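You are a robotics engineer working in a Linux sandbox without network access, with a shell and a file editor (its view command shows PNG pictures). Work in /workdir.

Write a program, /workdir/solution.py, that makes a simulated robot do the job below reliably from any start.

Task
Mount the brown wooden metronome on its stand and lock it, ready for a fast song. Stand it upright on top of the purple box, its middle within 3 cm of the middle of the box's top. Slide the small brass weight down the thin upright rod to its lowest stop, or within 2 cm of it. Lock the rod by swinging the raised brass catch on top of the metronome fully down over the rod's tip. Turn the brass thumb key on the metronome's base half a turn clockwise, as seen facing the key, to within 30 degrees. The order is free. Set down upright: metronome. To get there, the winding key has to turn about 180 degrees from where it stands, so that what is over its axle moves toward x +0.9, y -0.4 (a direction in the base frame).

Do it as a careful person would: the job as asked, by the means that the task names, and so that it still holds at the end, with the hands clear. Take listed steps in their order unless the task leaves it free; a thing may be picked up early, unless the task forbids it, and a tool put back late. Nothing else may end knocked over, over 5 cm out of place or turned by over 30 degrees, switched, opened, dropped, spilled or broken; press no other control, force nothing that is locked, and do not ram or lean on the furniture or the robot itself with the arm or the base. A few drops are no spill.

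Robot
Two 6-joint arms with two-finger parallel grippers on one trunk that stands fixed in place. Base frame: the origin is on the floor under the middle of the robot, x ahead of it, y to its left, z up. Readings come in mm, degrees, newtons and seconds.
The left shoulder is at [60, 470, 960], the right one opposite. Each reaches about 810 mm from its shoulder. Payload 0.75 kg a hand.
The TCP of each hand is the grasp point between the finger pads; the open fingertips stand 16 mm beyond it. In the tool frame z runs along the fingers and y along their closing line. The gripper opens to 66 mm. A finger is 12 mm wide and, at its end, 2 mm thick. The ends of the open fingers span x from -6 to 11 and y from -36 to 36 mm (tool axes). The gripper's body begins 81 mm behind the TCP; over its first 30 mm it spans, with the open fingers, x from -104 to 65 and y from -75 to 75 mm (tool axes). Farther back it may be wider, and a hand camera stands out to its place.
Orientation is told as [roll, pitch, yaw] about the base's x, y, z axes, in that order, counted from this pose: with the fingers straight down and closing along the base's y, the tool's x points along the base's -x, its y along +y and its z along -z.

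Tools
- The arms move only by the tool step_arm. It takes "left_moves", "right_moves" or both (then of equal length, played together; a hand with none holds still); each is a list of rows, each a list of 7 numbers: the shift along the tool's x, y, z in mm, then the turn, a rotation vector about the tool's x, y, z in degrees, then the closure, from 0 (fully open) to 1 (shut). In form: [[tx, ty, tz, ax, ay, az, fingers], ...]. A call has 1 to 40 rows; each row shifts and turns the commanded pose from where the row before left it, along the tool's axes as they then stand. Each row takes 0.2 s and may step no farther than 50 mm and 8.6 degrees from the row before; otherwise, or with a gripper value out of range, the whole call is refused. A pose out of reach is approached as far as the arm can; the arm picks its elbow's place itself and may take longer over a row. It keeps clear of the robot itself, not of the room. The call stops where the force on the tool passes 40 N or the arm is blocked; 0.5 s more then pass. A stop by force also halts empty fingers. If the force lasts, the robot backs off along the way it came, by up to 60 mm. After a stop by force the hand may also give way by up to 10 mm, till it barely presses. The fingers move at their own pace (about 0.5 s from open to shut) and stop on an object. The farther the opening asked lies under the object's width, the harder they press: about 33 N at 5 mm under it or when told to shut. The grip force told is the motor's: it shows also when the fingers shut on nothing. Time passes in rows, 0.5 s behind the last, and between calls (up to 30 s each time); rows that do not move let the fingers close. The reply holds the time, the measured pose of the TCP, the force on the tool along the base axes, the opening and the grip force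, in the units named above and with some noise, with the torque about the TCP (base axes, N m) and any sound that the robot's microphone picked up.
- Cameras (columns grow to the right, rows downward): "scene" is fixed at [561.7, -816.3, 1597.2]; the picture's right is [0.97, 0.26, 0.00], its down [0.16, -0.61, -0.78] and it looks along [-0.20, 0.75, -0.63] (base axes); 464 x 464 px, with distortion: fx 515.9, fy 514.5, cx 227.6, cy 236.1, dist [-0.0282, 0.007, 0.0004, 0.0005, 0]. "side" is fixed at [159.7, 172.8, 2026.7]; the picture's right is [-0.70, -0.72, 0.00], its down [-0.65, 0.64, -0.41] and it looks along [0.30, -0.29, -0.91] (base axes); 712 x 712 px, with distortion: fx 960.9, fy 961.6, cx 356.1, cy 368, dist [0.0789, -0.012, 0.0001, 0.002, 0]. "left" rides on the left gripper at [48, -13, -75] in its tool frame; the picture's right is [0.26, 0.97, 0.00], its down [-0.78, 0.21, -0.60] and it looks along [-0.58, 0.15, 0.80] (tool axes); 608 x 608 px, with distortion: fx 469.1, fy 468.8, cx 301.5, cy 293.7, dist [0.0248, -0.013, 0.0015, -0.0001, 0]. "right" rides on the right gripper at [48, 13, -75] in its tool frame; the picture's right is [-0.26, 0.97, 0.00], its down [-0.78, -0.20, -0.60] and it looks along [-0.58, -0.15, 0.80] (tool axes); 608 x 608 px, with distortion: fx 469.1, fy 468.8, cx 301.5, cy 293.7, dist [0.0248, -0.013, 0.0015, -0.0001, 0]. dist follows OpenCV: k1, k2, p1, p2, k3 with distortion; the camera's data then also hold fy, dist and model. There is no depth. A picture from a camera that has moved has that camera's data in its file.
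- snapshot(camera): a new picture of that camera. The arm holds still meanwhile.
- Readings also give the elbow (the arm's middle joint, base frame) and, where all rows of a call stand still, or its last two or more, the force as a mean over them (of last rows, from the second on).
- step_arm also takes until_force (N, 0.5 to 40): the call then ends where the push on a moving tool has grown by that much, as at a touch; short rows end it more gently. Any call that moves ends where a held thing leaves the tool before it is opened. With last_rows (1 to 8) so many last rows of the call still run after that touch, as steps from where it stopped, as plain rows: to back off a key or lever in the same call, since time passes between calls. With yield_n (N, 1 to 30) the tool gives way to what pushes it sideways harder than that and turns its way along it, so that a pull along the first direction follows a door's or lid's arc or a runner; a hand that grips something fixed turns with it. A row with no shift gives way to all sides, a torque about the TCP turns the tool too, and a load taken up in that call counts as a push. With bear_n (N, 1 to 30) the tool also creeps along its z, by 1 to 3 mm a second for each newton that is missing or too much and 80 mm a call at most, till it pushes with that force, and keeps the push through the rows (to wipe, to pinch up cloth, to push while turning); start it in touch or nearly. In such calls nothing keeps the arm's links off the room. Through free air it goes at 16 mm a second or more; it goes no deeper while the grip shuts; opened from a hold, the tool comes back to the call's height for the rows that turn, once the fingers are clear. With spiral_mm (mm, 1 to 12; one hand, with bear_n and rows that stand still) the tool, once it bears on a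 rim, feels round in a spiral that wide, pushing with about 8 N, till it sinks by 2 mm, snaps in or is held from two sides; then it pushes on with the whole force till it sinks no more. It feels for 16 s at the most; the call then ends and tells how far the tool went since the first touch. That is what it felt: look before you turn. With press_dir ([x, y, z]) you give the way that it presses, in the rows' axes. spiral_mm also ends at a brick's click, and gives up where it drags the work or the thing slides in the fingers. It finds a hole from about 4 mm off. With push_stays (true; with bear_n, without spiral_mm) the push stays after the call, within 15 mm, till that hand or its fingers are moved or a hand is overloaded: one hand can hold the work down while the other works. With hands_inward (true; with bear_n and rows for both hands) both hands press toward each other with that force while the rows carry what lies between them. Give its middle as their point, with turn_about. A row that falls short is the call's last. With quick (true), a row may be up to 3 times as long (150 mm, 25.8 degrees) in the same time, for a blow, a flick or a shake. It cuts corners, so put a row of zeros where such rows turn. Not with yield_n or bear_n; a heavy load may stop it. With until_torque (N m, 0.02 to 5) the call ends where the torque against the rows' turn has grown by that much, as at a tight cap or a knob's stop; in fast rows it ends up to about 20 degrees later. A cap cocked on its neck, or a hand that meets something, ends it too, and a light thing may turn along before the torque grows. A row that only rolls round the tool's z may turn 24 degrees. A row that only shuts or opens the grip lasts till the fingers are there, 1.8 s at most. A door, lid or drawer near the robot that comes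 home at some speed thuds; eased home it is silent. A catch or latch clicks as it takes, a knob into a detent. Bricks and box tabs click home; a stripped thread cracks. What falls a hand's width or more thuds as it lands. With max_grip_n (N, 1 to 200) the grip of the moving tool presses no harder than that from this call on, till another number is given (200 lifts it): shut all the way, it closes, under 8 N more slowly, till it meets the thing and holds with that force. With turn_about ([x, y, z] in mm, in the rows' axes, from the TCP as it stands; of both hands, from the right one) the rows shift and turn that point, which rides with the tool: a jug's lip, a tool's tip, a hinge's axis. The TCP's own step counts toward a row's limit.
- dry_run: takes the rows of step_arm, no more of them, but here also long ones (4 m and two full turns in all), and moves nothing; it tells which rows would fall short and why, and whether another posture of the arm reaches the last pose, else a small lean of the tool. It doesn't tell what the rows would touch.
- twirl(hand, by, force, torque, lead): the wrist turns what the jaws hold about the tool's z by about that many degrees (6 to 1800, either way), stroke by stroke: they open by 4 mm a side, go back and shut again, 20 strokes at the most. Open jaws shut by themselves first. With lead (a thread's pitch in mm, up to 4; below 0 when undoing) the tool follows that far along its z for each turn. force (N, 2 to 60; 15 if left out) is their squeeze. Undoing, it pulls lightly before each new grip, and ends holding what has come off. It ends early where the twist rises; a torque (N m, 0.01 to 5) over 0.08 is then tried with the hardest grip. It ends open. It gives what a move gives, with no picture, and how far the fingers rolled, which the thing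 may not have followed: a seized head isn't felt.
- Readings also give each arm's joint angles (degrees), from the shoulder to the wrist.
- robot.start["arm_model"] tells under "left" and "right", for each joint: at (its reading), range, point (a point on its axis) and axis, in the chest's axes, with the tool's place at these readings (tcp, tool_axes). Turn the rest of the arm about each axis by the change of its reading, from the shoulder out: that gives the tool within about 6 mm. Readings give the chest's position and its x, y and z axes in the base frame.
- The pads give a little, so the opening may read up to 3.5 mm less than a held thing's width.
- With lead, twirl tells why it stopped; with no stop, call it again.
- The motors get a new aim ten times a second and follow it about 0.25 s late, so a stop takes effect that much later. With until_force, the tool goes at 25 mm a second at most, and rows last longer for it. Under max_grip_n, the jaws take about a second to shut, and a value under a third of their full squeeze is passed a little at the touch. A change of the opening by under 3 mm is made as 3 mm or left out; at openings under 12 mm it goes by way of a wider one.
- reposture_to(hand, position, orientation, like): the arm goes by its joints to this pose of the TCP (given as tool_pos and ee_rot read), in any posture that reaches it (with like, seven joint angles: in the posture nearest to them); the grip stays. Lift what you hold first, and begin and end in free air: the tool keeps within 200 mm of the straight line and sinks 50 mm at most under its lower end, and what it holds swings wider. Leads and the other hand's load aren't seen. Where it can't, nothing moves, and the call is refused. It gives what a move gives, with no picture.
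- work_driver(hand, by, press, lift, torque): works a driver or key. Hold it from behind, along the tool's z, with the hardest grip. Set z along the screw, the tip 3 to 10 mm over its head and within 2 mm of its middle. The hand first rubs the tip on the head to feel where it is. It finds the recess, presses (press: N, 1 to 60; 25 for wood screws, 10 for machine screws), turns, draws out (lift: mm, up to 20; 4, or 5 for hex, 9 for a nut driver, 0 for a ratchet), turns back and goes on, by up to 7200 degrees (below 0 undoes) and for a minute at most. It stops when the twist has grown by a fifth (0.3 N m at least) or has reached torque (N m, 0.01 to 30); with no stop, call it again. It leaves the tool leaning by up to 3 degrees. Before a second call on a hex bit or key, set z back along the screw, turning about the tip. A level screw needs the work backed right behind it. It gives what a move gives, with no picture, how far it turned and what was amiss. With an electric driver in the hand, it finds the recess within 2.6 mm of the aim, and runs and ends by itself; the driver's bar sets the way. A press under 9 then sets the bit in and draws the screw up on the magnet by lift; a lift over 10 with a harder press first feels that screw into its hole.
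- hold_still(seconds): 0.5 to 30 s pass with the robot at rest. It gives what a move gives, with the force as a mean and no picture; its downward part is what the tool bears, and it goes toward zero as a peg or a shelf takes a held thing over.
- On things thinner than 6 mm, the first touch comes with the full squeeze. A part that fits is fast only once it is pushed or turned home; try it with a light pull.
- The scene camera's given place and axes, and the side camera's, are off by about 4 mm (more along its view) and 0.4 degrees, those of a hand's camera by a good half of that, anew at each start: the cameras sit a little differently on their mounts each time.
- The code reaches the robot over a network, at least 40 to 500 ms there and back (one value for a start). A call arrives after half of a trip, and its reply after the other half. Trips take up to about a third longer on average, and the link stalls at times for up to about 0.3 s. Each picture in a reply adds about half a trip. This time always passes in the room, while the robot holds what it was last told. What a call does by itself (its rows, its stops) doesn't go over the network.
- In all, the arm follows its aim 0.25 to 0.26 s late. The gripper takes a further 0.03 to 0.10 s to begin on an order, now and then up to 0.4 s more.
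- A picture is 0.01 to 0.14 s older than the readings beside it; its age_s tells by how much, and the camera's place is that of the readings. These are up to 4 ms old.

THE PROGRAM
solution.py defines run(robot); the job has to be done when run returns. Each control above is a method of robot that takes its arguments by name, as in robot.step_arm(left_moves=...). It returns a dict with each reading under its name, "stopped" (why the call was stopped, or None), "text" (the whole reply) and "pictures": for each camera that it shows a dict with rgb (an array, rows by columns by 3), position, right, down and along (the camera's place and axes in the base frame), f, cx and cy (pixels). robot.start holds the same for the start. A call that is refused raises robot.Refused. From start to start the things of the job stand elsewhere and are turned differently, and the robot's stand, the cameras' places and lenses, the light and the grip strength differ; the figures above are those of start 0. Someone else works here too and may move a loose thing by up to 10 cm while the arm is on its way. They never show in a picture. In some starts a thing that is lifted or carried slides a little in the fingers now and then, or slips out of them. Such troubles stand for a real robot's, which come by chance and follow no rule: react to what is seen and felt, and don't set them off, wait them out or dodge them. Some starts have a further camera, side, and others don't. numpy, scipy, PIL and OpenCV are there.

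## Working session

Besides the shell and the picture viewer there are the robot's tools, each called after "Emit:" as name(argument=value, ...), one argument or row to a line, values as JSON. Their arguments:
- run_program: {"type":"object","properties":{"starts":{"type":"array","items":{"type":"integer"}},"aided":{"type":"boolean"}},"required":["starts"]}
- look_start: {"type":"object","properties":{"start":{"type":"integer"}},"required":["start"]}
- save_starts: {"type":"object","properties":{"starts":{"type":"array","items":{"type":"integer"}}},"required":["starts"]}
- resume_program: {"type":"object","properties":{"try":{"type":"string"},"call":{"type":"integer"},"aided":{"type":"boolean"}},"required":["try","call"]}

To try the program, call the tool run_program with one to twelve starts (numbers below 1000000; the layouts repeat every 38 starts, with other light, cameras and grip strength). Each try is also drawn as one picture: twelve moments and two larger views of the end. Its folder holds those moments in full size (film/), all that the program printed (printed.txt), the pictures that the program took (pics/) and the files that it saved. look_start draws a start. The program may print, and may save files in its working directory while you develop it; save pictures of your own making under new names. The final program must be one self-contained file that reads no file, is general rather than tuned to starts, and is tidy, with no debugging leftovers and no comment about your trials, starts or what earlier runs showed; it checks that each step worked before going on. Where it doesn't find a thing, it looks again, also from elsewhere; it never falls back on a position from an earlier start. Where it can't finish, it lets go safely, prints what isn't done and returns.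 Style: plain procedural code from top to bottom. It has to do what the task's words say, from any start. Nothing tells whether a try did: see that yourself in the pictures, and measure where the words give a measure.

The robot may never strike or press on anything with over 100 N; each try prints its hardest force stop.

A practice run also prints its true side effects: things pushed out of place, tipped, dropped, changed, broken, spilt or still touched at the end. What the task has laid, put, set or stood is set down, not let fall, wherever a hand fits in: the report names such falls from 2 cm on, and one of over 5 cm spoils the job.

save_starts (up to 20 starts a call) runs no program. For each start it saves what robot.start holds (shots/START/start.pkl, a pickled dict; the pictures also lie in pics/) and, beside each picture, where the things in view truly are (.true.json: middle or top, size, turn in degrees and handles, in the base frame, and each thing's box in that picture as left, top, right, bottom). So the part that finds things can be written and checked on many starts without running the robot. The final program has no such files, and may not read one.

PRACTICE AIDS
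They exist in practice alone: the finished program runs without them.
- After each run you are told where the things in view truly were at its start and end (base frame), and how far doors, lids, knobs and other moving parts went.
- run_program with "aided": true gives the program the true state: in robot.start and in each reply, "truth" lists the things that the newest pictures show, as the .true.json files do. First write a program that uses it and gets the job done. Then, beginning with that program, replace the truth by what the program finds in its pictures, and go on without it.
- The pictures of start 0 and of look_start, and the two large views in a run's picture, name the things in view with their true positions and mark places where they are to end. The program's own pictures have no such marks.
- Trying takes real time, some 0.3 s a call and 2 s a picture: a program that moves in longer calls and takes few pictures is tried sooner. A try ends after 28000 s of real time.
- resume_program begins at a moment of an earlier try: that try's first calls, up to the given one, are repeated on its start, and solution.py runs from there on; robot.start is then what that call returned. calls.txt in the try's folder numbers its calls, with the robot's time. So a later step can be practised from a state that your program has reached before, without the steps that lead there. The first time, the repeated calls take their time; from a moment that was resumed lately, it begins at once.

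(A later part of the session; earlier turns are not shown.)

```bash
cd /workdir && cat src/e_steps.py src/f_run.py; cat dev/dbg.py; cat dev/sm.py
```

```text
# ---------------------------------------------------------------- finding the things

WORK_AREA = [(x, y) for x in (330, 550) for y in (-220, 0, 220)]
BOX_AREA = [(x, y) for x in (420, 660) for y in (-280, -60, 160, 380)]
CASE_PARTS = "base", "tower", "scale", "key", "catch"


def new_job(robot):
    job = {"robot": robot, "mean": np.zeros(len(FIRST_SPREAD)), "spread": FIRST_SPREAD.copy(), "arms": {},
           "parts": {"weight": 153.0, "catch": 80.0, "key": 0.0}, "key goal": None, "inspected": False, "failures": [],
           "cameras": [name for name in ("scene", "side") if name in robot.start["pictures"]]}
    for hand in HANDS:
        picture, pose = robot.start["pictures"][hand], read_pose(hand, robot.start)
        arm = {"robot": robot, "hand": hand, "aim": pose, "aim_known": False, "closure": 0.0, "loaded": False, "clicks": 0,
               "side": np.zeros(6), "trail": np.zeros((2, 6)), "offsets": job["mean"][SLOTS[hand]],
               "told mount": inv(pose) @ camera_pose(picture)}
        take_reading(arm, robot.start)
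        arm["home"], arm["camera"] = arm["read"].copy(), fit_mount(picture, arm["told mount"])
        job["arms"][hand] = arm
    return job


def fixed_views(job):
    """New pictures from the fixed cameras, with the arms left out."""
    views = []
    for name in job["cameras"]:
        picture = job["robot"].snapshot(camera=name)["pictures"][name]
        views.append(prepared(picture, camera_pose(picture)))
        for arm in job["arms"].values():
            ignore_arm(views[-1], arm)
    return views


def find_box(views, metronome, places, slop=0.2):
    """The box's likeliest pose, leaving out what the metronome covers."""
    views = [dict(view, free=view["free"].copy(), maps={}) for view in views]
    for view in views if metronome is not None else ():
        ignore(view, metronome, metronome_parts().values(), 3)
    return search_table(views, shape(box_parts()), purple, TABLE_Z, places, range(0, 180, 15), 150, slop)


def find_both(job, views, slop):
    """The likeliest poses of the metronome, on the table or on the box, and of the box."""
    model, yaws = shape(metronome_parts(**job["parts"]), CASE_PARTS), range(0, 360, 15)
    box = find_box(views, None, BOX_AREA, slop)
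    metronome = search_table(views, model, wooden, TABLE_Z, WORK_AREA + BOX_AREA, yaws, 150, slop)
    raised = search_table(views, model, wooden, TABLE_Z + BOX_SIZE[2], [box["pose"][:2, 3]], yaws, 70, slop)
    if raised["score"] > metronome["score"] - 0.05 and level_distance(raised["pose"], box["pose"]) < 90:
        metronome = raised
    return {"metronome": metronome, "box": find_box(views, metronome["pose"], BOX_AREA, slop)}


def compare(job, views, metronome, standing_free=True):
    """Check the believed places in each fixed camera's picture; tells whether the box has stayed where it was."""
    model, box = shape(metronome_parts(**job["parts"]), CASE_PARTS), place_of(job, "box")
    fits = [find_box([view], metronome, [box[:2, 3]]) for view in views]
    best = max(fits, key=lambda fit: fit["score"])
    agreed = [fit["score"] for camera, fit in zip(job["cameras"], fits) if confirm(job, camera, "box", fit)]
    moved = best["score"] > max([0.45] + agreed) + 0.17
    if moved:
        believe(job, "box", best["pose"], 15, 5)
    for camera, view, fit in zip(job["cameras"], views, fits):
        if moved:
            confirm(job, camera, "box", fit)
        if standing_free:
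            confirm(job, camera, "metronome", search_table([view], model, wooden, metronome[2, 3], [metronome[:2, 3]],
                                                           yaw_of(metronome) + np.array([-5, 0, 5]), 35))
    return not moved


def survey(job):
    """Find both things with the fixed cameras; failing that, move the arms and look from the hands as well."""
    missing = {"metronome", "box"}
    for azimuth in (None, 25, 65):
        for hand, arm in job["arms"].items() if azimuth else ():
            pose = shift(290, -270 * MIRROR[hand], 1290) @ aimed(azimuth * MIRROR[hand], 70)
            travel(arm, ease(hand, [pose] * 3)[1], [])
        fixed = fixed_views(job)
        for hand in (None,) + HANDS * bool(azimuth):
            views = [hand_view(job["arms"][hand])] if hand else fixed
            for name, found in find_both(job, views, 2 if hand else 0.2).items():
                if name in missing and found["score"] > 0.55:
                    missing.remove(name)
                    believe(job, name, found["pose"], 30, 6)
            if not missing:
                compare(job, fixed, place_of(job, "metronome"))
                return True
    print("Not found:", ", ".join(sorted(missing)))
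    return False


# ---------------------------------------------------------------- steps

def surroundings(job, hand):
    return obstacles_for(hand, place_of(job, "metronome"), place_of(job, "box"))


def park(job, hand):
    arm = job["arms"][hand]
    return abs(joints_of(arm) - arm["home"]).max() < 8 or travel(arm, arm["home"], surroundings(job, hand))


def look(job, arm, *names):
    """The metronome's pose in a new picture from the hand; None unless the named parts can be read too."""
    view, parts = hand_view(arm), job["parts"]
    met = sight(job, arm, view, "metronome", shape(metronome_parts(**parts)))
    for name in names if met is not None else ():
        value = gauge(view, met, parts, name)
        if value is None:
            return None
        parts[name] += wrap(value - parts[name], 180) if name == "key" else value - parts[name]
    return met


def approach(job, step, far=(), near=()):
    """Look from the step's far place, then from its near one until two looks agree; returns the metronome's pose."""
    arm, way = job["arms"][step["hand"]], step["way"]
    if not all(park(job, hand) for hand in HANDS if hand != step["hand"]):
        return None
    if not travel(arm, step["joints"], surroundings(job, step["hand"])):
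        return None
    met = look(job, arm, *far)
    stops = way[:2]
    for _ in range(3):
        if met is None or not glide(arm, [met @ pose for pose in stops], 15):
            return None
        expected = inv(pose_of(arm)) @ place_of(job, "metronome")
        met, stops = look(job, arm, *near), way[1:2]
        if met is not None and agree(expected, inv(pose_of(arm)) @ met):
            return met
    return None


def agree(a, b):
    middle = shift(0, 0, 150)
    change = step_between(a @ middle, b @ middle)
    return norm(change[:3]) < 6 and norm(change[3:]) < 3


def withdraw(job, arm, stops):
    """Draw the hand back through these poses and open it."""
    doubt(job, "metronome", 3, 2)
    return glide(arm, stops, 10, free=False) and set_gap(arm, 66)


def catch_is_down(job):
    return job["parts"]["catch"] < 10


def weight_is_down(job):
    return job["parts"]["weight"] < WEIGHT_LOWEST + 9


def key_is_turned(job):
    return job["key goal"] is not None and job["parts"]["key"] > job["key goal"] - 16


def is_mounted(job):
    metronome = place_of(job, "metronome")
    return is_raised(metronome) and level_distance(metronome, place_of(job, "box")) < 18


def close_catch(job, step):
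    arm, way = job["arms"][step["hand"]], step["way"]
    met = approach(job, step, near=["catch"])
    if met is None:
        return False
    if not catch_is_down(job):
        clicks = arm["clicks"]
        if set_gap(arm, 5) and glide(arm, [met @ way[2]]) and settle(arm, met @ way[3]):
            press(arm, [met @ pose for pose in way[4:]], 4)
        above = shift(0, 0, (met @ way[2] - pose_of(arm))[2, 3] - 25) @ pose_of(arm)
        if not withdraw(job, arm, [above, met @ shift(0, 0, -25) @ way[2], met @ way[1]]):
            return False
        job["parts"]["catch"] = 0.0 if arm["clicks"] > clicks else 27.0
        met = look(job, arm) if catch_is_down(job) else look(job, arm, "catch")
    return met is not None and glide(arm, [met @ way[0]], 15) and catch_is_down(job)


def lower_weight(job, step):
    """Push the weight down unless it is there already; this also inspects the catch."""
    arm, way = job["arms"][step["hand"]], step["way"]
    met = approach(job, step, far=["weight"], near=["catch"])
    if met is None:
        return False
    if weight_is_down(job) or not catch_is_down(job):
        job["inspected"] = True
        return glide(arm, [met @ way[0]], 15)
    if set_gap(arm, 12) and settle(arm, met @ way[2]) and glide(arm, [met @ way[3]], 6):
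        press(arm, [met @ way[4]], 6)
    above = shift(0, 0, 12) @ pose_of(arm)
    if not withdraw(job, arm, [above, met @ shift(0, -50, 12) @ inv(met) @ above, met @ way[0]]):
        return False
    job["inspected"] = look(job, arm, "weight", "catch") is not None
    return job["inspected"] and weight_is_down(job)


def turn_key(job, step):
    arm, parts = job["arms"][step["hand"]], job["parts"]
    met = approach(job, step, near=["key"])
    if met is None:
        return False
    if job["key goal"] is None:
        job["key goal"] = parts["key"] + 180
    start = angle = parts["key"]
    job["inspected"] = False
    if set_gap(arm, 22) and settle(arm, met @ key_pose(-100, start)) and press(arm, [met @ key_pose(-71, start)], 6) \
            and set_gap(arm, 0) and 2 < arm["gap"] < 9:
        joints, roll = joints_of(arm), np.eye(6)[5] * MIRROR[step["hand"]]
        follow(arm, [joints + a * roll for a in np.linspace(0, job["key goal"] - start, 29)[1:]], False, 2)
        angle = start + (joints_of(arm) - joints) @ roll
    parts["key"] = angle
    if not set_gap(arm, 22) or not withdraw(job, arm, [met @ key_pose(-165, angle)]):
        return False
    return look(job, arm, "key") is not None and key_is_turned(job)


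def holds(arm):
    return arm["gap"] > 25


def rise(arm, pose):
    """Lift the held metronome until it is about as high as asked."""
    for extra in (0, 8, 16):
        if (pose - pose_of(arm))[2, 3] > 6 and not glide(arm, [shift(0, 0, extra) @ pose], 8, free=False):
            return False
    return (pose - pose_of(arm))[2, 3] < 10


def set_down(arm, pose):
    """Lower the held metronome past the tool pose at which it should stand; tells whether something bears it."""
    depth = 8
    for _ in range(7):
        before = pose_of(arm)
        unhindered = press(arm, [shift(0, 0, -depth) @ pose], 5)
        height = (pose_of(arm) - pose)[2, 3]
        if not holds(arm) or height < -12:
            return False
        if unhindered and depth > 8 and (before - pose_of(arm))[2, 3] < 2.5:
            break
        depth += 8 * unhindered
    if height > 30:
        return False
    arm["loaded"] = False
    press(arm, [shift(0, 0, -2) @ pose_of(arm)], 6)
    return True


def bring(job, arm, held, goal):
    """Carry the held metronome to a place and set it down there, unless the box has been moved meanwhile."""
    way = [pose @ held for pose in carry_way(pose_of(arm) @ inv(held), goal, place_of(job, "box"))]
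    return (rise(arm, way[0]) and glide(arm, way[1:], 16, 5)
            and compare(job, fixed_views(job), pose_of(arm) @ inv(held), False) and set_down(arm, goal @ held))


def convey(job, arm, start, goal):
    """Take the gripped metronome to its goal, or else to a safe place; returns where it stands."""
    held = inv(start) @ pose_of(arm)
    for attempt, place in enumerate((goal, goal, start, goal, start)):
        if is_raised(place):
            place = standing(*place_of(job, "box")[:2, 3], place[2, 3], yaw_of(place))
        elif attempt and footprints_clash(place, place_of(job, "box")):
            continue
        if bring(job, arm, held, place):
            return place
        if not holds(arm):
            break
        here = pose_of(arm) @ inv(held)
        below = standing(*here[:2, 3], TABLE_Z, yaw_of(here))
        if attempt and not footprints_clash(below, place_of(job, "box")) and set_down(arm, below @ held):
            return below
    return None


def carry(job, step):
    arm, way = job["arms"][step["hand"]], step["way"]
    met = approach(job, step)
    if met is None:
        return False
    if not compare(job, fixed_views(job), met):
        return glide(arm, [met @ way[0]], 15)
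    job["inspected"], place = False, met
    if settle(arm, met @ way[2]) and press(arm, [met @ way[3]], 8) and set_gap(arm, 0) and 40 < arm["gap"] < 60:
        arm["loaded"], trail = True, arm["trail"].copy()
        place = convey(job, arm, met, step["goal"])
        arm["loaded"], arm["trail"] = False, trail
    if place is None:
        print("The metronome slipped from the hand." if not holds(arm) else "STUCK")
        if holds(arm):
            raise SystemExit
        place = pose_of(arm) @ inv(way[3])
        set_gap(arm, 66)
        withdraw(job, arm, [place @ pose for pose in way[2::-1]])
        return False
    believe(job, "metronome", place, 5, 3)
    if not set_gap(arm, 66) or not withdraw(job, arm, [place @ pose for pose in way[2::-1]]):
        return False
    met = look(job, arm)
    if met is None:
        return False
    compare(job, fixed_views(job), met)
    return is_mounted(job) if is_raised(step["goal"]) else level_distance(met, step["goal"]) < 40


STEPS = {"catch": close_catch, "carry": carry, "weight": lower_weight, "key": turn_key}


# ---------------------------------------------------------------- the job

def left_to_do(job):
    done = {"catch": catch_is_down(job), "carry": is_mounted(job), "weight": weight_is_down(job) and job["inspected"],
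            "key": key_is_turned(job)}
    return [kind for kind in done if not done[kind]]


def run(robot):
    job = new_job(robot)
    found = survey(job)
    for _ in range(24):
        if not found or not left_to_do(job) or len(job["failures"]) > 3:
            break
        key_turn = job["parts"]["key"], job["key goal"] or job["parts"]["key"] + 180
        steps = plan(place_of(job, "metronome"), place_of(job, "box"), left_to_do(job), key_turn, job["failures"])
        if not steps:
            print("Neither arm can reach what is left to do.")
            break
        if not STEPS[steps[0]["kind"]](job, steps[0]):
            print("The", steps[0]["kind"], "step did not work; looking again.")
            job["failures"].append(steps[0]["name"])
            for hand in HANDS:
                park(job, hand)
            found = survey(job)
    for hand in HANDS:
        park(job, hand)
    print("Not done: " + ", ".join(left_to_do(job)) if left_to_do(job) else "Done.")


# ---- development helpers
import pickle, traceback
LOG = open("log.txt", "w")
np.set_printoptions(suppress=True, linewidth=200)
def log(*a):
    print(*a, file=LOG, flush=True)
LAST = {}
def spy(robot):
    step, snap, repo = robot.step_arm, robot.snapshot, robot.reposture_to
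    def note(r):
        for t in r.get("truth") or []:
            LAST[t["name"]] = t
        LAST["n"] = LAST.get("n", 0) + 1
    def step_arm(**k):
        r = step(**k); note(r)
        h = "left" if "left_moves" in k else "right"
        extra = " ".join(l for l in r["text"].split("\n") if any(w in l for w in ("sound", "click", "thud", "heard")))[:80]
        log(f"  #{LAST['n']} t={r['time']} {h[0]} {len(k[h + '_moves'])}r f={np.round(r[h + '_ft_force']).astype(int)} gap={r[h + '_finger_gap']} z={r[h + '_tool_pos'][2]:.0f} q={np.delete(np.round(r[h + '_joint angles']).astype(int), 2)}", state(), ("STOP " + r["stopped"][:90]) if r["stopped"] else "", extra)
        return r
    def snapshot(**k):
        r = snap(**k); note(r)
        log(f"  #{LAST['n']} snap {k['camera']}")
        return r
    def reposture_to(**k):
        r = repo(**k); note(r)
        return r
    note(robot.start); LAST["n"] = 0
    robot.step_arm, robot.snapshot, robot.reposture_to = step_arm, snapshot, reposture_to
def state():
    m = LAST.get("metronome")
    if not m: return ""
    return f"| M {np.array(m['centre'], int)} y{m['yaw']:.0f} t{m['tilt']} B {np.array(LAST['pedal box']['centre'][:2], int)} " + " ".join(f"{n[0]}={LAST[k]['now']}" for n, k in (("w", "metronome weight"), ("c", "metronome catch"), ("k", "winding key"), ("p", "metronome pendulum")) if k in LAST)
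def tru(name):
    t = LAST[name]
    return standing(t["centre"][0], t["centre"][1], t["foot_top_z"][0], t["yaw"])
def save_overlay(view, pose, model):
    im = np.ascontiguousarray((255 * (np.clip(view["rgb"], 0, 255)[:, :, ::-1] / 255.) ** .6).astype(np.uint8))
    if pose is not None:
        for a, b in (pixels(view, pose, edge_pieces(view, pose, model, 6)) * 16).round().astype(int):
            cv2.line(im, tuple(map(int, a)), tuple(map(int, b)), (0, 255, 0), 1, cv2.LINE_AA, 4)
    cv2.imwrite(f"fit_{LAST.get('n', 0):03d}.jpg", im)
SIGHTS, BOXES = [], []
_sight, _gauge, _plan, _find_box, _find_both, _set_down, _run = sight, gauge, plan, find_box, find_both, set_down, run
def sight(job, arm, view, name, model):
    before = inv(pose_of(arm)) @ place_of(job, name)
    rec = dict(n=LAST.get("n"), hand=arm["hand"], name=name, gap=arm["gap"], parts=dict(job["parts"]), read=arm["read"].copy(), mean=job["mean"].copy(), spread=job["spread"].copy(), mount=arm["camera"]["mount"], truth=dict(LAST), gauged=[])
    pose = _sight(job, arm, view, name, model)
    rec.update(pose=pose, eye=view["eye"]); SIGHTS.append(rec); pickle.dump(SIGHTS, open("sights.pkl", "wb"))
    fit = view["fit"]
    save_overlay(view, pose if pose is not None else fit["pose"], model)
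    o = shift(0, 0, 150)
    log(f"sight #{LAST['n']} {fit['share']:.2f}/{fit['length']:.0f}{' moved' * fit['moved']}", *(["FAILED"] if pose is None else ["change", step_between(before @ o, inv(pose_of(arm)) @ pose @ o).round(1), "off", arm["offsets"].round(1), "at", job["mean"][SLOTS[name]].round(0)]))
    return pose
def gauge(view, pose, st, name):
    v = _gauge(view, pose, st, name)
    SIGHTS[-1]["gauged"].append(name); pickle.dump(SIGHTS, open("sights.pkl", "wb"))
    t = LAST.get({"weight": "metronome weight", "catch": "metronome catch", "key": "winding key"}[name])
    log("gauge", name, v, "true", t and t["now"] + 108 * (name == "weight"), np.round(view.get("gauge", (0, 0))[1:], 2))
    return v
def describe(st):
    return f"{st['kind']}:{st['hand'][0]}{st['name'][2]}@{st['name'][3]:.0f}" + (f"->{'box' if is_raised(st['goal']) else 'tab'}{st['goal'][:2,3].round()}{yaw_of(st['goal']):.0f}" if "goal" in st else "") + f"({st['score']:.1f})"
def plan(*a):
    steps = _plan(*a)
    log("PLAN", steps and " ".join(map(describe, steps)), state())
    return steps
def find_box(views, metronome, places, slop=0.2):
    f = _find_box(views, metronome, places, slop)
    return f
_compare, _confirm, _send = compare, confirm, send
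NOTES, MOVES = [], []
def confirm(job, camera, name, found):
    ok = _confirm(job, camera, name, found)
    NOTES.append(f"{camera[:2]}{name[0].upper()}{found['score']:.2f}{'' if ok else '!'}")
    return ok
def compare(job, views, metronome, standing_free=True):
    BOXES.append(dict(n=LAST["n"], metronome=metronome, place=place_of(job, "box")[:2, 3], free=[np.packbits(v["free"]) for v in views], truth=dict(LAST))); pickle.dump(BOXES, open("boxes.pkl", "wb"))
    ok = _compare(job, views, metronome, standing_free)
    err = [(job["mean"][SLOTS[n]][:2] - LAST[k]["centre"][:2]).round() for n, k in (("box", "pedal box"), ("metronome", "metronome")) if k in LAST]
    log(f"compare #{LAST['n']}", "" if ok else "MOVED", *NOTES, "err", *err, "cams", job["mean"][20:].round()); NOTES.clear()
    return ok
def send(arm, poses):
    before = arm["read"].copy()
    ok = _send(arm, poses)
    r, h = arm["reading"], arm["hand"]
    MOVES.append(dict(n=LAST["n"], hand=h, ok=ok, known=arm["aim_known"], aim=arm["aim"].copy(), read=arm["read"].copy(), before=before, side=arm["side"].copy(), load=5.0 * arm["loaded"], gap=arm["gap"], trail=arm["trail"].copy(),
                      force=r[h + "_ft_force"], torque=r[h + "_torque"], stopped=r["stopped"], poses=np.array(poses), offsets=arm["offsets"].copy(), who=[f.name for f in traceback.extract_stack()[-6:-1]], truth=LAST.get("metronome")))
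    pickle.dump(MOVES, open("moves.pkl", "wb"))
    return ok
def find_both(job, views, slop):
    f = _find_both(job, views, slop)
    log("SURVEY", slop, *(f"{n} {v['score']:.2f} {v['pose'][:3, 3].round()} {yaw_of(v['pose']):.0f}" for n, v in f.items()), state())
    return f
def set_down(arm, pose):
    ok = _set_down(arm, pose)
    log("set_down", ok, "dz", round((pose_of(arm) - pose)[2, 3], 1))
    return ok
def run(robot):
    spy(robot)
    try:
        _run(robot)
    except Exception:
        log(traceback.format_exc()); raise
    log("END", state())
import sys,glob,re,numpy as np,os
for d in sorted(glob.glob('/workdir/runs/'+sys.argv[1]),key=lambda d:(d.split('_')[0],int(d.split('start')[-1]))):
    L=open(d+'/log.txt').read().split('\n'); ev=[]; pm=pb=None; n=0; held=was=False
    for l in L:
        m=re.match(r'\s+#(\d+)',l)
        if m: n=m[1]
        m=re.search(r'M \[(.*?)\] y(\S+) t(\S+) B \[(.*?)\]',l)
        g=re.search(r'gap=(\S+)',l)
        if g: was=held; held=25<float(g[1])<60
        if m:
            M=np.array(m[1].split(),int); B=np.array(m[4].split(),int)
            if pm is not None and not held and not was and np.abs(M-pm).max()>6: ev.append(f'#{n}M{M-pm}')
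            if pb is not None and np.abs(B-pb).max()>5: ev.append(f'#{n}B{B-pb}')
            pm,pb=M,B
        if 'STOP' in l: ev.append(f'#{n}'+('left' if 'left the' in l else 'stop'))
        if 'thud' in l: ev.append(f'#{n}thud')
        if 'FAILED' in l: ev.append(f'#{n}sight'+l.split()[2])
        if l.startswith('gauge') and 'None' in l.split()[2]: ev.append(f'#{n}g:'+l.split()[1])
        if 'MOVED' in l: ev.append(f'#{n}MOVED')
        if l.startswith('set_down') and (abs(float(l.split()[-1]))>5 or 'False' in l): ev.append(f'#{n}dz'+l.split()[-1]+'F'*('False' in l))
        if l.startswith('SURVEY') and n: ev.append('S')
        if 'Error' in l: ev.append(l[:60])
    e=[l for l in L if l.startswith('END')]; end=''
    if e and pm is not None: end=f"off {np.linalg.norm(pm[:2]-pb):.0f} z{pm[2]} "+re.search(r' t\d+',e[0])[0]+e[0][e[0].index(' w='):]
    print(os.path.basename(d).replace('start',''),f'L{int(d.split("start")[-1])%38}',n,end,'|',re.sub(r'\s+',' ',' '.join(ev[:16])))
```

```bash
cd /workdir && ls runs | tail -40; cat dev/lg.sh; python dev/sm.py '01[0-3]*' 2>&1 | cut -c1-260
```

```text
005_start4
006_start15
006_start26
006_start4
006_start7
007_start0
008_start0
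008_start1
008_start12
008_start27
008_start3
008_start33
008_start7
008_start8
009_start8
010_start8
011_start12
012_start38
012_start40
012_start42
012_start46
012_start50
012_start52
012_start57
012_start66
012_start69
012_start74
013_start101
013_start107
013_start109
013_start111
013_start113
013_start80
013_start82
013_start85
013_start87
013_start88
013_start89
013_start90
014_start109
#!/bin/bash
# lg.sh run start from to : compact log
sed -n "${3:-1},${4:-999}p" /workdir/runs/$1_start$2/log.txt | grep -v " snap " | sed -e 's/ w=.*c=/ c=/; s/ k=-\?0.0//; s/\[ */[/g; s/  */ /g; s/\.\]/]/g; s/\. / /g; s/ off \[[^]]*\]//; s/STOP stopped in row \([0-9]*\)[^:]*: the \([a-z]*\).*/STOP\1 \2/; s/ t=[0-9.]*//' | cut -c1-${W:-150}
Traceback (most recent call last):
  File "/workdir/dev/sm.py", line 3, in <module>
    L=open(d+'/log.txt').read().split('\n'); ev=[]; pm=pb=None; n=0; held=was=False
      ~~~~^^^^^^^^^^^^^^
FileNotFoundError: [Errno 2] No such file or directory: '/workdir/runs/010_start8/log.txt'
```

```bash
cd /workdir && python dev/sm.py '01[23]*' 2>&1 | cut -c1-260; cat runs/013_start109/printed.txt; grep -n "gap=3[0-9]\|gap=4[0-9]\|gap=5[0-9]" runs/013_start109/log.txt | cut -c1-220 | head -40
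```

```text
012_38 L0 67 off 1 z1057  t0 w=-0.0 c=-0.0 k=184.9 p=0.4 | S
012_40 L2 67 off 2 z1057  t0 w=-0.0 c=-0.0 k=179.1 p=0.4 | S
012_42 L4 45  | S #30stop #31stop #32stop #33stop #34stop #35stop #36stop #37stop #38stop #39stop #40stop #41stop #42stop #43stop #44stop
012_46 L8 96 off 5 z1057  t0 w=-0.0 c=-0.0 k=173.0 p=0.4 | S
012_50 L12 71  | S #39sight0.54/1312 S #56stop #57stop #58stop #59stop #60stop #61stop #62stop #63stop #64stop #65stop #66stop #67stop #68stop
012_52 L14 63  | S #29dz-5.2 #48stop #49stop #50stop #51stop #52stop #53stop #54stop #55stop #56stop #57stop #58stop #59stop #60stop #61stop
012_57 L19 146 off 5 z1057  t0 w=-0.0 c=-0.0 k=173.5 p=0.4 | S
012_66 L28 89 off 7 z1057  t0 w=-0.0 c=-0.0 k=174.3 p=0.4 | S #79M[ 6 10 0]
012_69 L31 78  | S #71stop #72stop #73stop #74stop #75stop #76stop #77stop #78stop
012_74 L36 115 off 4 z1057  t0 w=-0.0 c=-0.0 k=175.0 p=0.4 | S #54dz11.3
013_80 L4 90 off 9 z1057  t0 w=-0.0 c=-0.0 k=179.4 p=0.4 | S #29M[19 -7 0] #30M[16 -1 0] #34sight0.59/1143 S
013_82 L6 110 off 2 z1057  t0 w=6.0 c=-0.0 k=178.9 p=0.4 | S #32dz36.5F #37left #37dz63.8F S #55left S #80dz5.5
013_85 L9 152 off 294 z993  t0 w=42.4 c=-0.0 k=-0.0 p=-0.2 | S #30stop #31stop #32stop #33stop #34stop #35stop #36stop #37stop #38stop S #64stop #65stop #66stop #67stop #68stop
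013_87 L11 187 off 2 z1057  t0 w=-0.0 c=-0.0 k=174.8 p=0.4 | S #27stop #28stop #29stop #30stop #31stop #32stop #33stop #34stop S #57stop #58stop #59stop #60stop #61stop #62stop
013_88 L12 135 off 2 z1057  t0 w=-0.0 c=-0.0 k=178.9 p=0.4 | S #50left #55dz36.3F #60dz45.9F #62dz42.8F #67dz36.0F #71dz60.9F #72M[ 22 30 -19] S
013_89 L13 96 off 9 z1057  t0 w=-0.0 c=-0.0 k=179.9 p=0.4 | S #37dz-7.5
013_90 L14 91 off 11 z1057  t0 w=-0.0 c=-0.0 k=179.2 p=0.4 | S
013_101 L25 86 off 3 z1057  t0 w=-0.0 c=-0.0 k=179.4 p=0.4 | S #25M[ 15 -19 0] #26M[ 10 -21 0] #30sight0.54/543 S
013_107 L31 117 off 3 z1057  t0 w=-0.0 c=-0.0 k=179.0 p=0.4 | S
013_109 L33 72  | S #33dz-5.7 #50left #55dz40.4F #60dz42.5F #64stop #66stop #67dz44.6F #72dz43.5F
013_111 L35 135 off 4 z1057  t0 w=-0.0 c=-0.0 k=179.0 p=0.4 | S #49left #55dz35.4F #57dz39.1F #63dz37.0F #69dz38.8F #71dz42.6F #72left S
013_113 L37 73 off 4 z1057  t0 w=-0.0 c=-0.0 k=179.0 p=0.4 | S
STUCK
35:  #26 t=57.4 l 2r f=[-5  8  0] gap=54.7 z=1081 q=[ 47   9 101  88  32 -98] | M [353 -22 993] y96 t0 B [502 -12] w=45.0 c=-0.0 k=0.0 p=0.0  
36:  #27 t=60.6 l 13r f=[  2  -2 -13] gap=54.7 z=1174 q=[ 47   6  88  66  37 -70] | M [ 352  -23 1086] y97 t1 B [502 -12] w=44.9 c=-0.0 k=0.0 p=0.0  
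37:  #28 t=63.9 l 13r f=[-10  22 -13] gap=54.7 z=1160 q=[ 58  24  61 -50  40  59] | M [ 492  -20 1087] y154 t2 B [502 -12] w=44.9 c=-0.0 k=0.0 p=0.4  
41:  #31 t=66.7 l 8r f=[ 4 -8  7] gap=54.7 z=1132 q=[ 58  24  67 -56  37  65] | M [ 491  -23 1059] y154 t1 B [502 -12] w=44.9 c=-0.0 k=0.0 p=0.4  
42:  #32 t=68.1 l 4r f=[  8 -17  12] gap=54.7 z=1131 q=[ 58  24  68 -59  36  67] | M [ 490  -24 1058] y153 t1 B [502 -12] w=44.9 c=-0.0 k=0.0 p=0.4  
43:  #33 t=69.1 l 2r f=[-1 -2 10] gap=54.7 z=1131 q=[ 58  24  68 -59  36  67] | M [ 490  -24 1058] y153 t0 B [502 -12] w=44.9 c=-0.0 k=0.0 p=0.4  
66:  #49 t=100.9 r 2r f=[-9 -8  1] gap=50.4 z=1117 q=[ 37  16  95 -56 -31  50] | M [ 490  -24 1058] y153 t0 B [502 -12] w=44.9 c=-0.0 k=0.0 p=-0.3  
67:  #50 t=103.2 r 5r f=[-1  0  0] gap=33.3 z=1156 q=[ 38  14  91 -61 -28  57] | M [ 487  -24 1058] y152 t0 B [502 -12] w=43.0 c=0.0 k=0.0 p=-0.4 STOP stopped in row 5 (right hand): the held thing left the tool; the comm
68:  #51 t=105.8 r 10r f=[-24 -11  -8] gap=33.1 z=1158 q=[ 28  33  61 -88 -64  86] | M [ 496  -16 1058] y-177 t0 B [502 -12] w=43.0 c=-0.0 k=0.0 p=-0.4  
72:  #54 t=109.5 r 12r f=[13 10 22] gap=32.9 z=1156 q=[ 28  33  63 -84 -65  81] | M [ 495  -17 1057] y-177 t0 B [502 -12] w=43.0 c=-0.0 k=0.0 p=-0.3  
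73:  #55 t=112.7 r 13r f=[12  7 22] gap=32.9 z=1156 q=[ 28  33  64 -82 -65  79] | M [ 495  -17 1057] y-177 t0 B [502 -12] w=42.9 c=-0.0 k=0.0 p=-0.3  
75:  #56 t=115.2 r 9r f=[18 13 -2] gap=31.3 z=1161 q=[ 38  16  87 -64 -28  59] | M [ 497  -13 1058] y154 t0 B [502 -12] w=42.9 c=-0.0 k=0.0 p=-0.2  
79:  #59 t=118.8 r 12r f=[ 9  7 22] gap=31.1 z=1160 q=[ 38  16  90 -54 -32  50] | M [ 496  -14 1058] y154 t1 B [502 -12] w=42.9 c=-0.0 k=0.0 p=-0.2  
80:  #60 t=122.0 r 13r f=[10  7 26] gap=31.1 z=1159 q=[ 38  16  90 -52 -32  48] | M [ 495  -15 1057] y153 t1 B [502 -12] w=42.9 c=-0.0 k=0.0 p=-0.2  
82:  #61 t=124.8 r 11r f=[-21  -9  -2] gap=31.0 z=1163 q=[ 28  34  59 -89 -64  87] | M [ 495  -13 1057] y-177 t0 B [502 -12] w=42.9 c=-0.0 k=0.0 p=-0.3  
86:  #64 t=128.9 r 13r f=[4 2 1] gap=31.0 z=1161 q=[ 28  34  62 -82 -64  81] | M [ 495  -14 1058] y-177 t0 B [502 -13] w=42.8 c=-0.0 k=0.0 p=-0.3 STOP stopped in row 13 (right hand): the force on the tool passed its limi
87:  #65 t=132.0 r 12r f=[ 8  6 25] gap=31.0 z=1160 q=[ 28  33  63 -83 -64  80] | M [ 495  -15 1057] y-177 t0 B [501 -13] w=42.8 c=-0.0 k=0.0 p=-0.3  
88:  #66 t=135.3 r 15r f=[3 3 2] gap=31.1 z=1161 q=[ 28  33  64 -82 -64  79] | M [ 495  -16 1058] y-177 t1 B [501 -13] w=42.8 c=-0.0 k=0.0 p=-0.2 STOP stopped in row 14 (right hand): the force on the tool passed its limi
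89:  #67 t=138.7 r 14r f=[ 9  5 28] gap=31.1 z=1160 q=[ 28  32  64 -82 -64  79] | M [ 494  -16 1056] y-177 t0 B [501 -13] w=42.8 c=-0.0 k=0.0 p=-0.2  
91:  #68 t=141.1 r 9r f=[18 11  1] gap=31.0 z=1162 q=[ 38  16  87 -63 -27  59] | M [ 498  -14 1058] y153 t0 B [501 -13] w=42.7 c=-0.0 k=0.0 p=-0.0  
95:  #71 t=144.8 r 12r f=[ 6  4 25] gap=30.8 z=1160 q=[ 38  16  90 -54 -31  50] | M [ 496  -15 1058] y153 t1 B [501 -13] w=42.7 c=-0.0 k=0.0 p=-0.0  
96:  #72 t=148.2 r 14r f=[ 8  3 27] gap=30.8 z=1160 q=[ 38  16  90 -52 -32  48] | M [ 496  -16 1057] y153 t1 B [501 -13] w=42.7 c=-0.0 k=0.0 p=0.0  
```

```bash
cd /workdir && W=190 dev/lg.sh 013 82 28 100 | grep -v "^sight\|^gauge" | head -60
```

```text
compare #21 scB0.92 siB0.96 scM0.91 siM0.80 err [-3 3] [-5 3] cams [3 7 2 -5]
 #22 r 4r f=[-8 -10 -2] gap=66.1 z=1082 q=[55 6 99 -67 58 92] | M [524 -205 993] y81 t0 B [544 77] c=-0.0 p=0.0 
 #23 r 2r f=[6 6 4] gap=66.1 z=1081 q=[55 6 99 -67 58 92] | M [524 -205 993] y81 t0 B [544 77] c=-0.0 p=0.0 
 #24 r 2r f=[2 3 -3] gap=66.1 z=1080 q=[55 6 99 -67 58 92] | M [524 -205 993] y81 t0 B [544 77] c=-0.0 p=0.0 
 #25 r 8r f=[-10 -10 -4] gap=66.1 z=1077 q=[49 11 94 -66 53 88] | M [524 -205 993] y81 t0 B [544 77] c=-0.0 p=0.0 
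 #26 r 2r f=[-10 -12 0] gap=49.0 z=1078 q=[49 11 93 -66 53 88] | M [524 -204 993] y81 t0 B [544 77] c=-0.0 p=-0.3 
 #27 r 4r f=[1 -2 -14] gap=49.0 z=1096 q=[49 10 90 -63 55 84] | M [523 -204 1010] y81 t1 B [544 77] c=-0.0 p=-0.2 
 #28 r 22r f=[-20 -10 -13] gap=32.7 z=1147 q=[32 14 72 52 67 -69] | M [422 -60 1039] y179 t2 B [544 77] c=-0.0 p=-0.4 
compare #30 scB0.92 siB0.96 err [-3 3] [98 -142] cams [3 7 2 -5]
 #31 r 20r f=[10 2 31] gap=32.7 z=1099 q=[32 13 86 63 58 -85] | M [422 -59 994] y179 t2 B [544 77] c=-0.0 p=-0.4 
 #32 r 12r f=[1 -6 30] gap=32.7 z=1099 q=[32 13 87 64 58 -86] | M [422 -58 994] y179 t2 B [544 77] c=-0.0 p=-0.4 
set_down False dz 36.5
 #33 r 10r f=[-19 -12 -14] gap=32.7 z=1154 q=[35 16 68 50 65 -65] | M [423 -49 1046] y179 t7 B [544 77] c=-0.0 p=-0.4 
 #34 r 3r f=[19 15 1] gap=32.7 z=1146 q=[32 15 72 52 67 -70] | M [422 -67 1038] y-179 t4 B [544 77] c=-0.0 p=-0.4 
compare #36 scB0.92 siB0.96 err [-2 3] [98 -135] cams [3 7 2 -5]
 #37 r 20r f=[1 1 0] gap=0.0 z=1127 q=[32 14 77 55 64 -74] | M [415 -93 993] y-177 t0 B [544 77] c=-0.0 p=-0.4 STOP6 held
set_down False dz 63.8
 #38 r 2r f=[2 0 1] gap=66.1 z=1127 q=[32 14 77 55 64 -74] | M [415 -93 993] y-177 t0 B [544 77] c=-0.0 p=-0.4 
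 #39 r 19r f=[17 5 3] gap=66.1 z=1102 q=[9 5 94 59 80 -94] | M [415 -93 993] y-177 t0 B [544 77] c=-0.0 p=-0.4 
 #40 r 2r f=[16 5 2] gap=66.1 z=1102 q=[9 4 94 59 80 -94] | M [415 -93 993] y-177 t0 B [544 77] c=-0.0 p=-0.4 
 #42 r 19r f=[2 0 -9] gap=66.1 z=1152 q=[1 -19 92 -3 107 2] | M [415 -93 993] y-177 t0 B [544 77] c=-0.0 p=-0.4 
SURVEY 0.2 metronome 0.86 [415 -89 880] -177 box 0.95 [544 80 880] 13 | M [415 -93 993] y-177 t0 B [544 77] c=-0.0 p=-0.4
compare #44 scB0.92 siB0.96 scM0.86 siM0.86 err [-2 3] [-2 3] cams [3 7 2 -5]
PLAN carry:l0@0->box[542 80]-162(0.9) weight:l30@0(1.0) key:l0@0(1.0) | M [415 -93 993] y-177 t0 B [544 77] c=-0.0 p=-0.4
 #46 l 28r f=[0 0 5] gap=66.1 z=987 q=[31 26 111 -64 -67 39] | M [415 -93 993] y-177 t0 B [544 77] c=-0.0 p=-0.4 
 #48 l 9r f=[-11 12 1] gap=66.1 z=1024 q=[41 27 99 -63 -56 45] | M [415 -93 993] y-177 t0 B [544 77] c=-0.0 p=0.4 
compare #51 scB0.92 siB0.96 scM0.87 siM0.87 err [-3 2] [-4 2] cams [4 8 3 -5]
 #52 l 6r f=[-13 13 0] gap=66.1 z=1062 q=[45 28 89 -66 -49 54] | M [415 -93 993] y-177 t0 B [544 77] c=-0.0 p=0.4 
 #53 l 5r f=[-12 14 1] gap=66.1 z=1057 q=[48 32 82 -67 -46 55] | M [415 -93 993] y-177 t0 B [544 77] c=-0.0 p=0.4 
 #54 l 2r f=[-10 12 1] gap=50.2 z=1058 q=[47 32 82 -67 -46 56] | M [415 -93 993] y-177 t0 B [544 77] c=-0.0 p=0.1 
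 #55 l 10r f=[-3 3 -2] gap=0.0 z=1130 q=[48 27 76 -75 -42 68] | M [414 -95 993] y-175 t0 B [544 77] c=-0.0 p=-0.1 STOP9 held
 #56 l 2r f=[-2 1 -1] gap=65.7 z=1130 q=[48 27 76 -75 -42 68] | M [414 -95 993] y-175 t0 B [544 77] c=-0.0 p=-0.1 
 #57 l 20r f=[14 -11 -4] gap=65.7 z=1062 q=[34 16 110 -66 -63 45] | M [414 -95 993] y-175 t0 B [544 77] c=-0.0 p=-0.1 
 #58 l 2r f=[13 -10 -4] gap=65.7 z=1062 q=[34 16 110 -66 -63 45] | M [414 -95 993] y-175 t0 B [544 77] c=-0.0 p=-0.1 
 #60 l 29r f=[1 -1 -9] gap=65.7 z=1151 q=[1 -19 92 -2 108 -1] | M [414 -95 993] y-175 t0 B [544 77] c=-0.0 p=-0.1 
SURVEY 0.2 metronome 0.84 [414 -91 880] -176 box 0.95 [544 80 880] 13 | M [414 -95 993] y-175 t0 B [544 77] c=-0.0 p=-0.1
compare #62 scB0.92 siB0.96 scM0.84 siM0.83 err [-3 2] [-3 2] cams [4 8 3 -5]
PLAN carry:l10@0->box[541 79]-146(0.8) weight:l30@0(1.0) key:l0@0(1.0) | M [414 -95 993] y-175 t0 B [544 77] c=-0.0 p=-0.1
 #63 l 29r f=[1 -1 5] gap=65.7 z=1003 q=[34 18 110 -76 -56 50] | M [414 -95 993] y-175 t0 B [544 77] c=-0.0 p=-0.1 
 #65 l 8r f=[-12 12 0] gap=65.7 z=1037 q=[42 24 93 -79 -47 61] | M [414 -95 993] y-175 t0 B [544 77] c=-0.0 p=-0.1 
compare #68 scB0.92 siB0.96 scM0.86 siM0.84 err [-3 2] [-3 -0] cams [4 9 3 -4]
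 #69 l 5r f=[-13 14 -1] gap=65.7 z=1065 q=[46 27 82 -86 -42 73] | M [414 -95 993] y-175 t0 B [544 77] c=-0.0 p=-0.1 
 #70 l 2r f=[14 -17 -2] gap=65.7 z=1067 q=[46 26 83 -86 -43 73] | M [414 -95 993] y-175 t0 B [544 77] c=-0.0 p=-0.1 
 #71 l 2r f=[12 -13 0] gap=65.7 z=1066 q=[46 26 83 -85 -43 72] | M [414 -95 993] y-175 t0 B [544 77] c=-0.0 p=-0.1 
 #72 l 5r f=[-13 16 -2] gap=65.7 z=1063 q=[48 31 76 -88 -41 76] | M [414 -95 993] y-175 t0 B [544 77] c=-0.0 p=-0.1 
 #73 l 2r f=[-6 10 1] gap=47.9 z=1064 q=[48 31 76 -88 -41 77] | M [414 -95 993] y-175 t0 B [544 77] c=-0.0 p=-0.1 
 #74 l 10r f=[3 -4 -13] gap=47.9 z=1120 q=[48 28 69 -99 -41 91] | M [411 -96 1051] y-176 t0 B [544 77] c=-0.0 p=-0.1 
 #75 l 20r f=[22 -12 -2] gap=46.0 z=1155 q=[32 13 85 -98 -26 92] | M [543 79 1080] y-146 t0 B [544 77] c=-0.0 p=-0.1 
```

```bash
cd /workdir && for s in 88 111; do echo == $s; W=190 dev/lg.sh 013 $s | grep -A1 -B2 "STOP" | head -24; done; grep -h "left the" runs/013_start111/log.txt | head -1; grep -n "left the" runs/013_start111/calls.txt | head -3; cat runs/013_start111/calls.txt | sed -n 48,52p | cut -c1-400
```

```text
== 88
 #48 l 2r f=[-4 10 2] gap=50.1 z=1046 q=[71 37 72 -90 72 109] | M [418 -35 993] y-94 t0 B [630 183] c=-0.0 p=-0.0 
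 #49 l 4r f=[0 0 -14] gap=50.1 z=1067 q=[71 36 70 -89 72 105] | M [419 -35 1014] y-94 t0 B [630 183] c=-0.0 p=-0.0 
 #50 l 26r f=[0 0 1] gap=34.3 z=1088 q=[67 30 77 -92 67 109] | M [426 -16 999] y-92 t7 B [630 183] c=-0.0 p=-0.4 STOP4 held
 #51 l 24r f=[-18 10 -7] gap=33.3 z=1157 q=[35 18 83 -100 36 110] | M [605 180 1060] y-92 t3 B [630 183] c=-0.0 p=-0.4 
== 111
 #47 r 8r f=[-6 -16 -4] gap=65.6 z=1074 q=[64 14 88 -62 45 75] | M [422 -31 993] y109 t0 B [616 11] c=-0.0 p=0.0 
 #48 r 2r f=[-6 -14 0] gap=48.6 z=1074 q=[64 15 88 -62 46 74] | M [423 -31 993] y109 t0 B [616 11] c=-0.0 p=0.2 
 #49 r 11r f=[0 1 -1] gap=33.2 z=1113 q=[64 13 83 -57 49 68] | M [422 -36 996] y109 t1 B [616 11] c=-0.0 p=0.2 STOP5 held
 #50 r 6r f=[-6 -14 -14] gap=33.2 z=1154 q=[64 12 76 -53 54 60] | M [424 -38 1037] y108 t0 B [616 11] c=-0.0 p=0.2 
--
 #71 r 13r f=[-3 -4 25] gap=31.3 z=1105 q=[37 22 73 62 57 -83] | M [431 -15 997] y-178 t6 B [616 11] c=-0.0 p=-0.3 
set_down False dz 42.6
 #72 r 9r f=[-3 -2 -2] gap=0.0 z=1143 q=[38 24 61 54 61 -70] | M [444 19 993] y-175 t0 B [616 11] c=-0.0 p=0.3 STOP5 held
 #73 r 2r f=[0 1 0] gap=65.9 z=1143 q=[38 24 61 54 61 -70] | M [444 19 993] y-175 t0 B [616 11] c=-0.0 p=0.3 
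  #49 t=98.5 r 11r f=[ 0  1 -1] gap=33.2 z=1113 q=[ 64  13  83 -57  49  68] | M [422 -36 996] y109 t1 B [616  11] w=43.9 c=-0.0 k=-0.0 p=0.2 STOP stopped in row 5 (right hand): the held thing left the tool; the commanded pose is now the 
48 96.4 s step_arm
49 98.5 s step_arm
50 100.3 s step_arm
51 104.7 s step_arm
52 104.7 s snapshot
```

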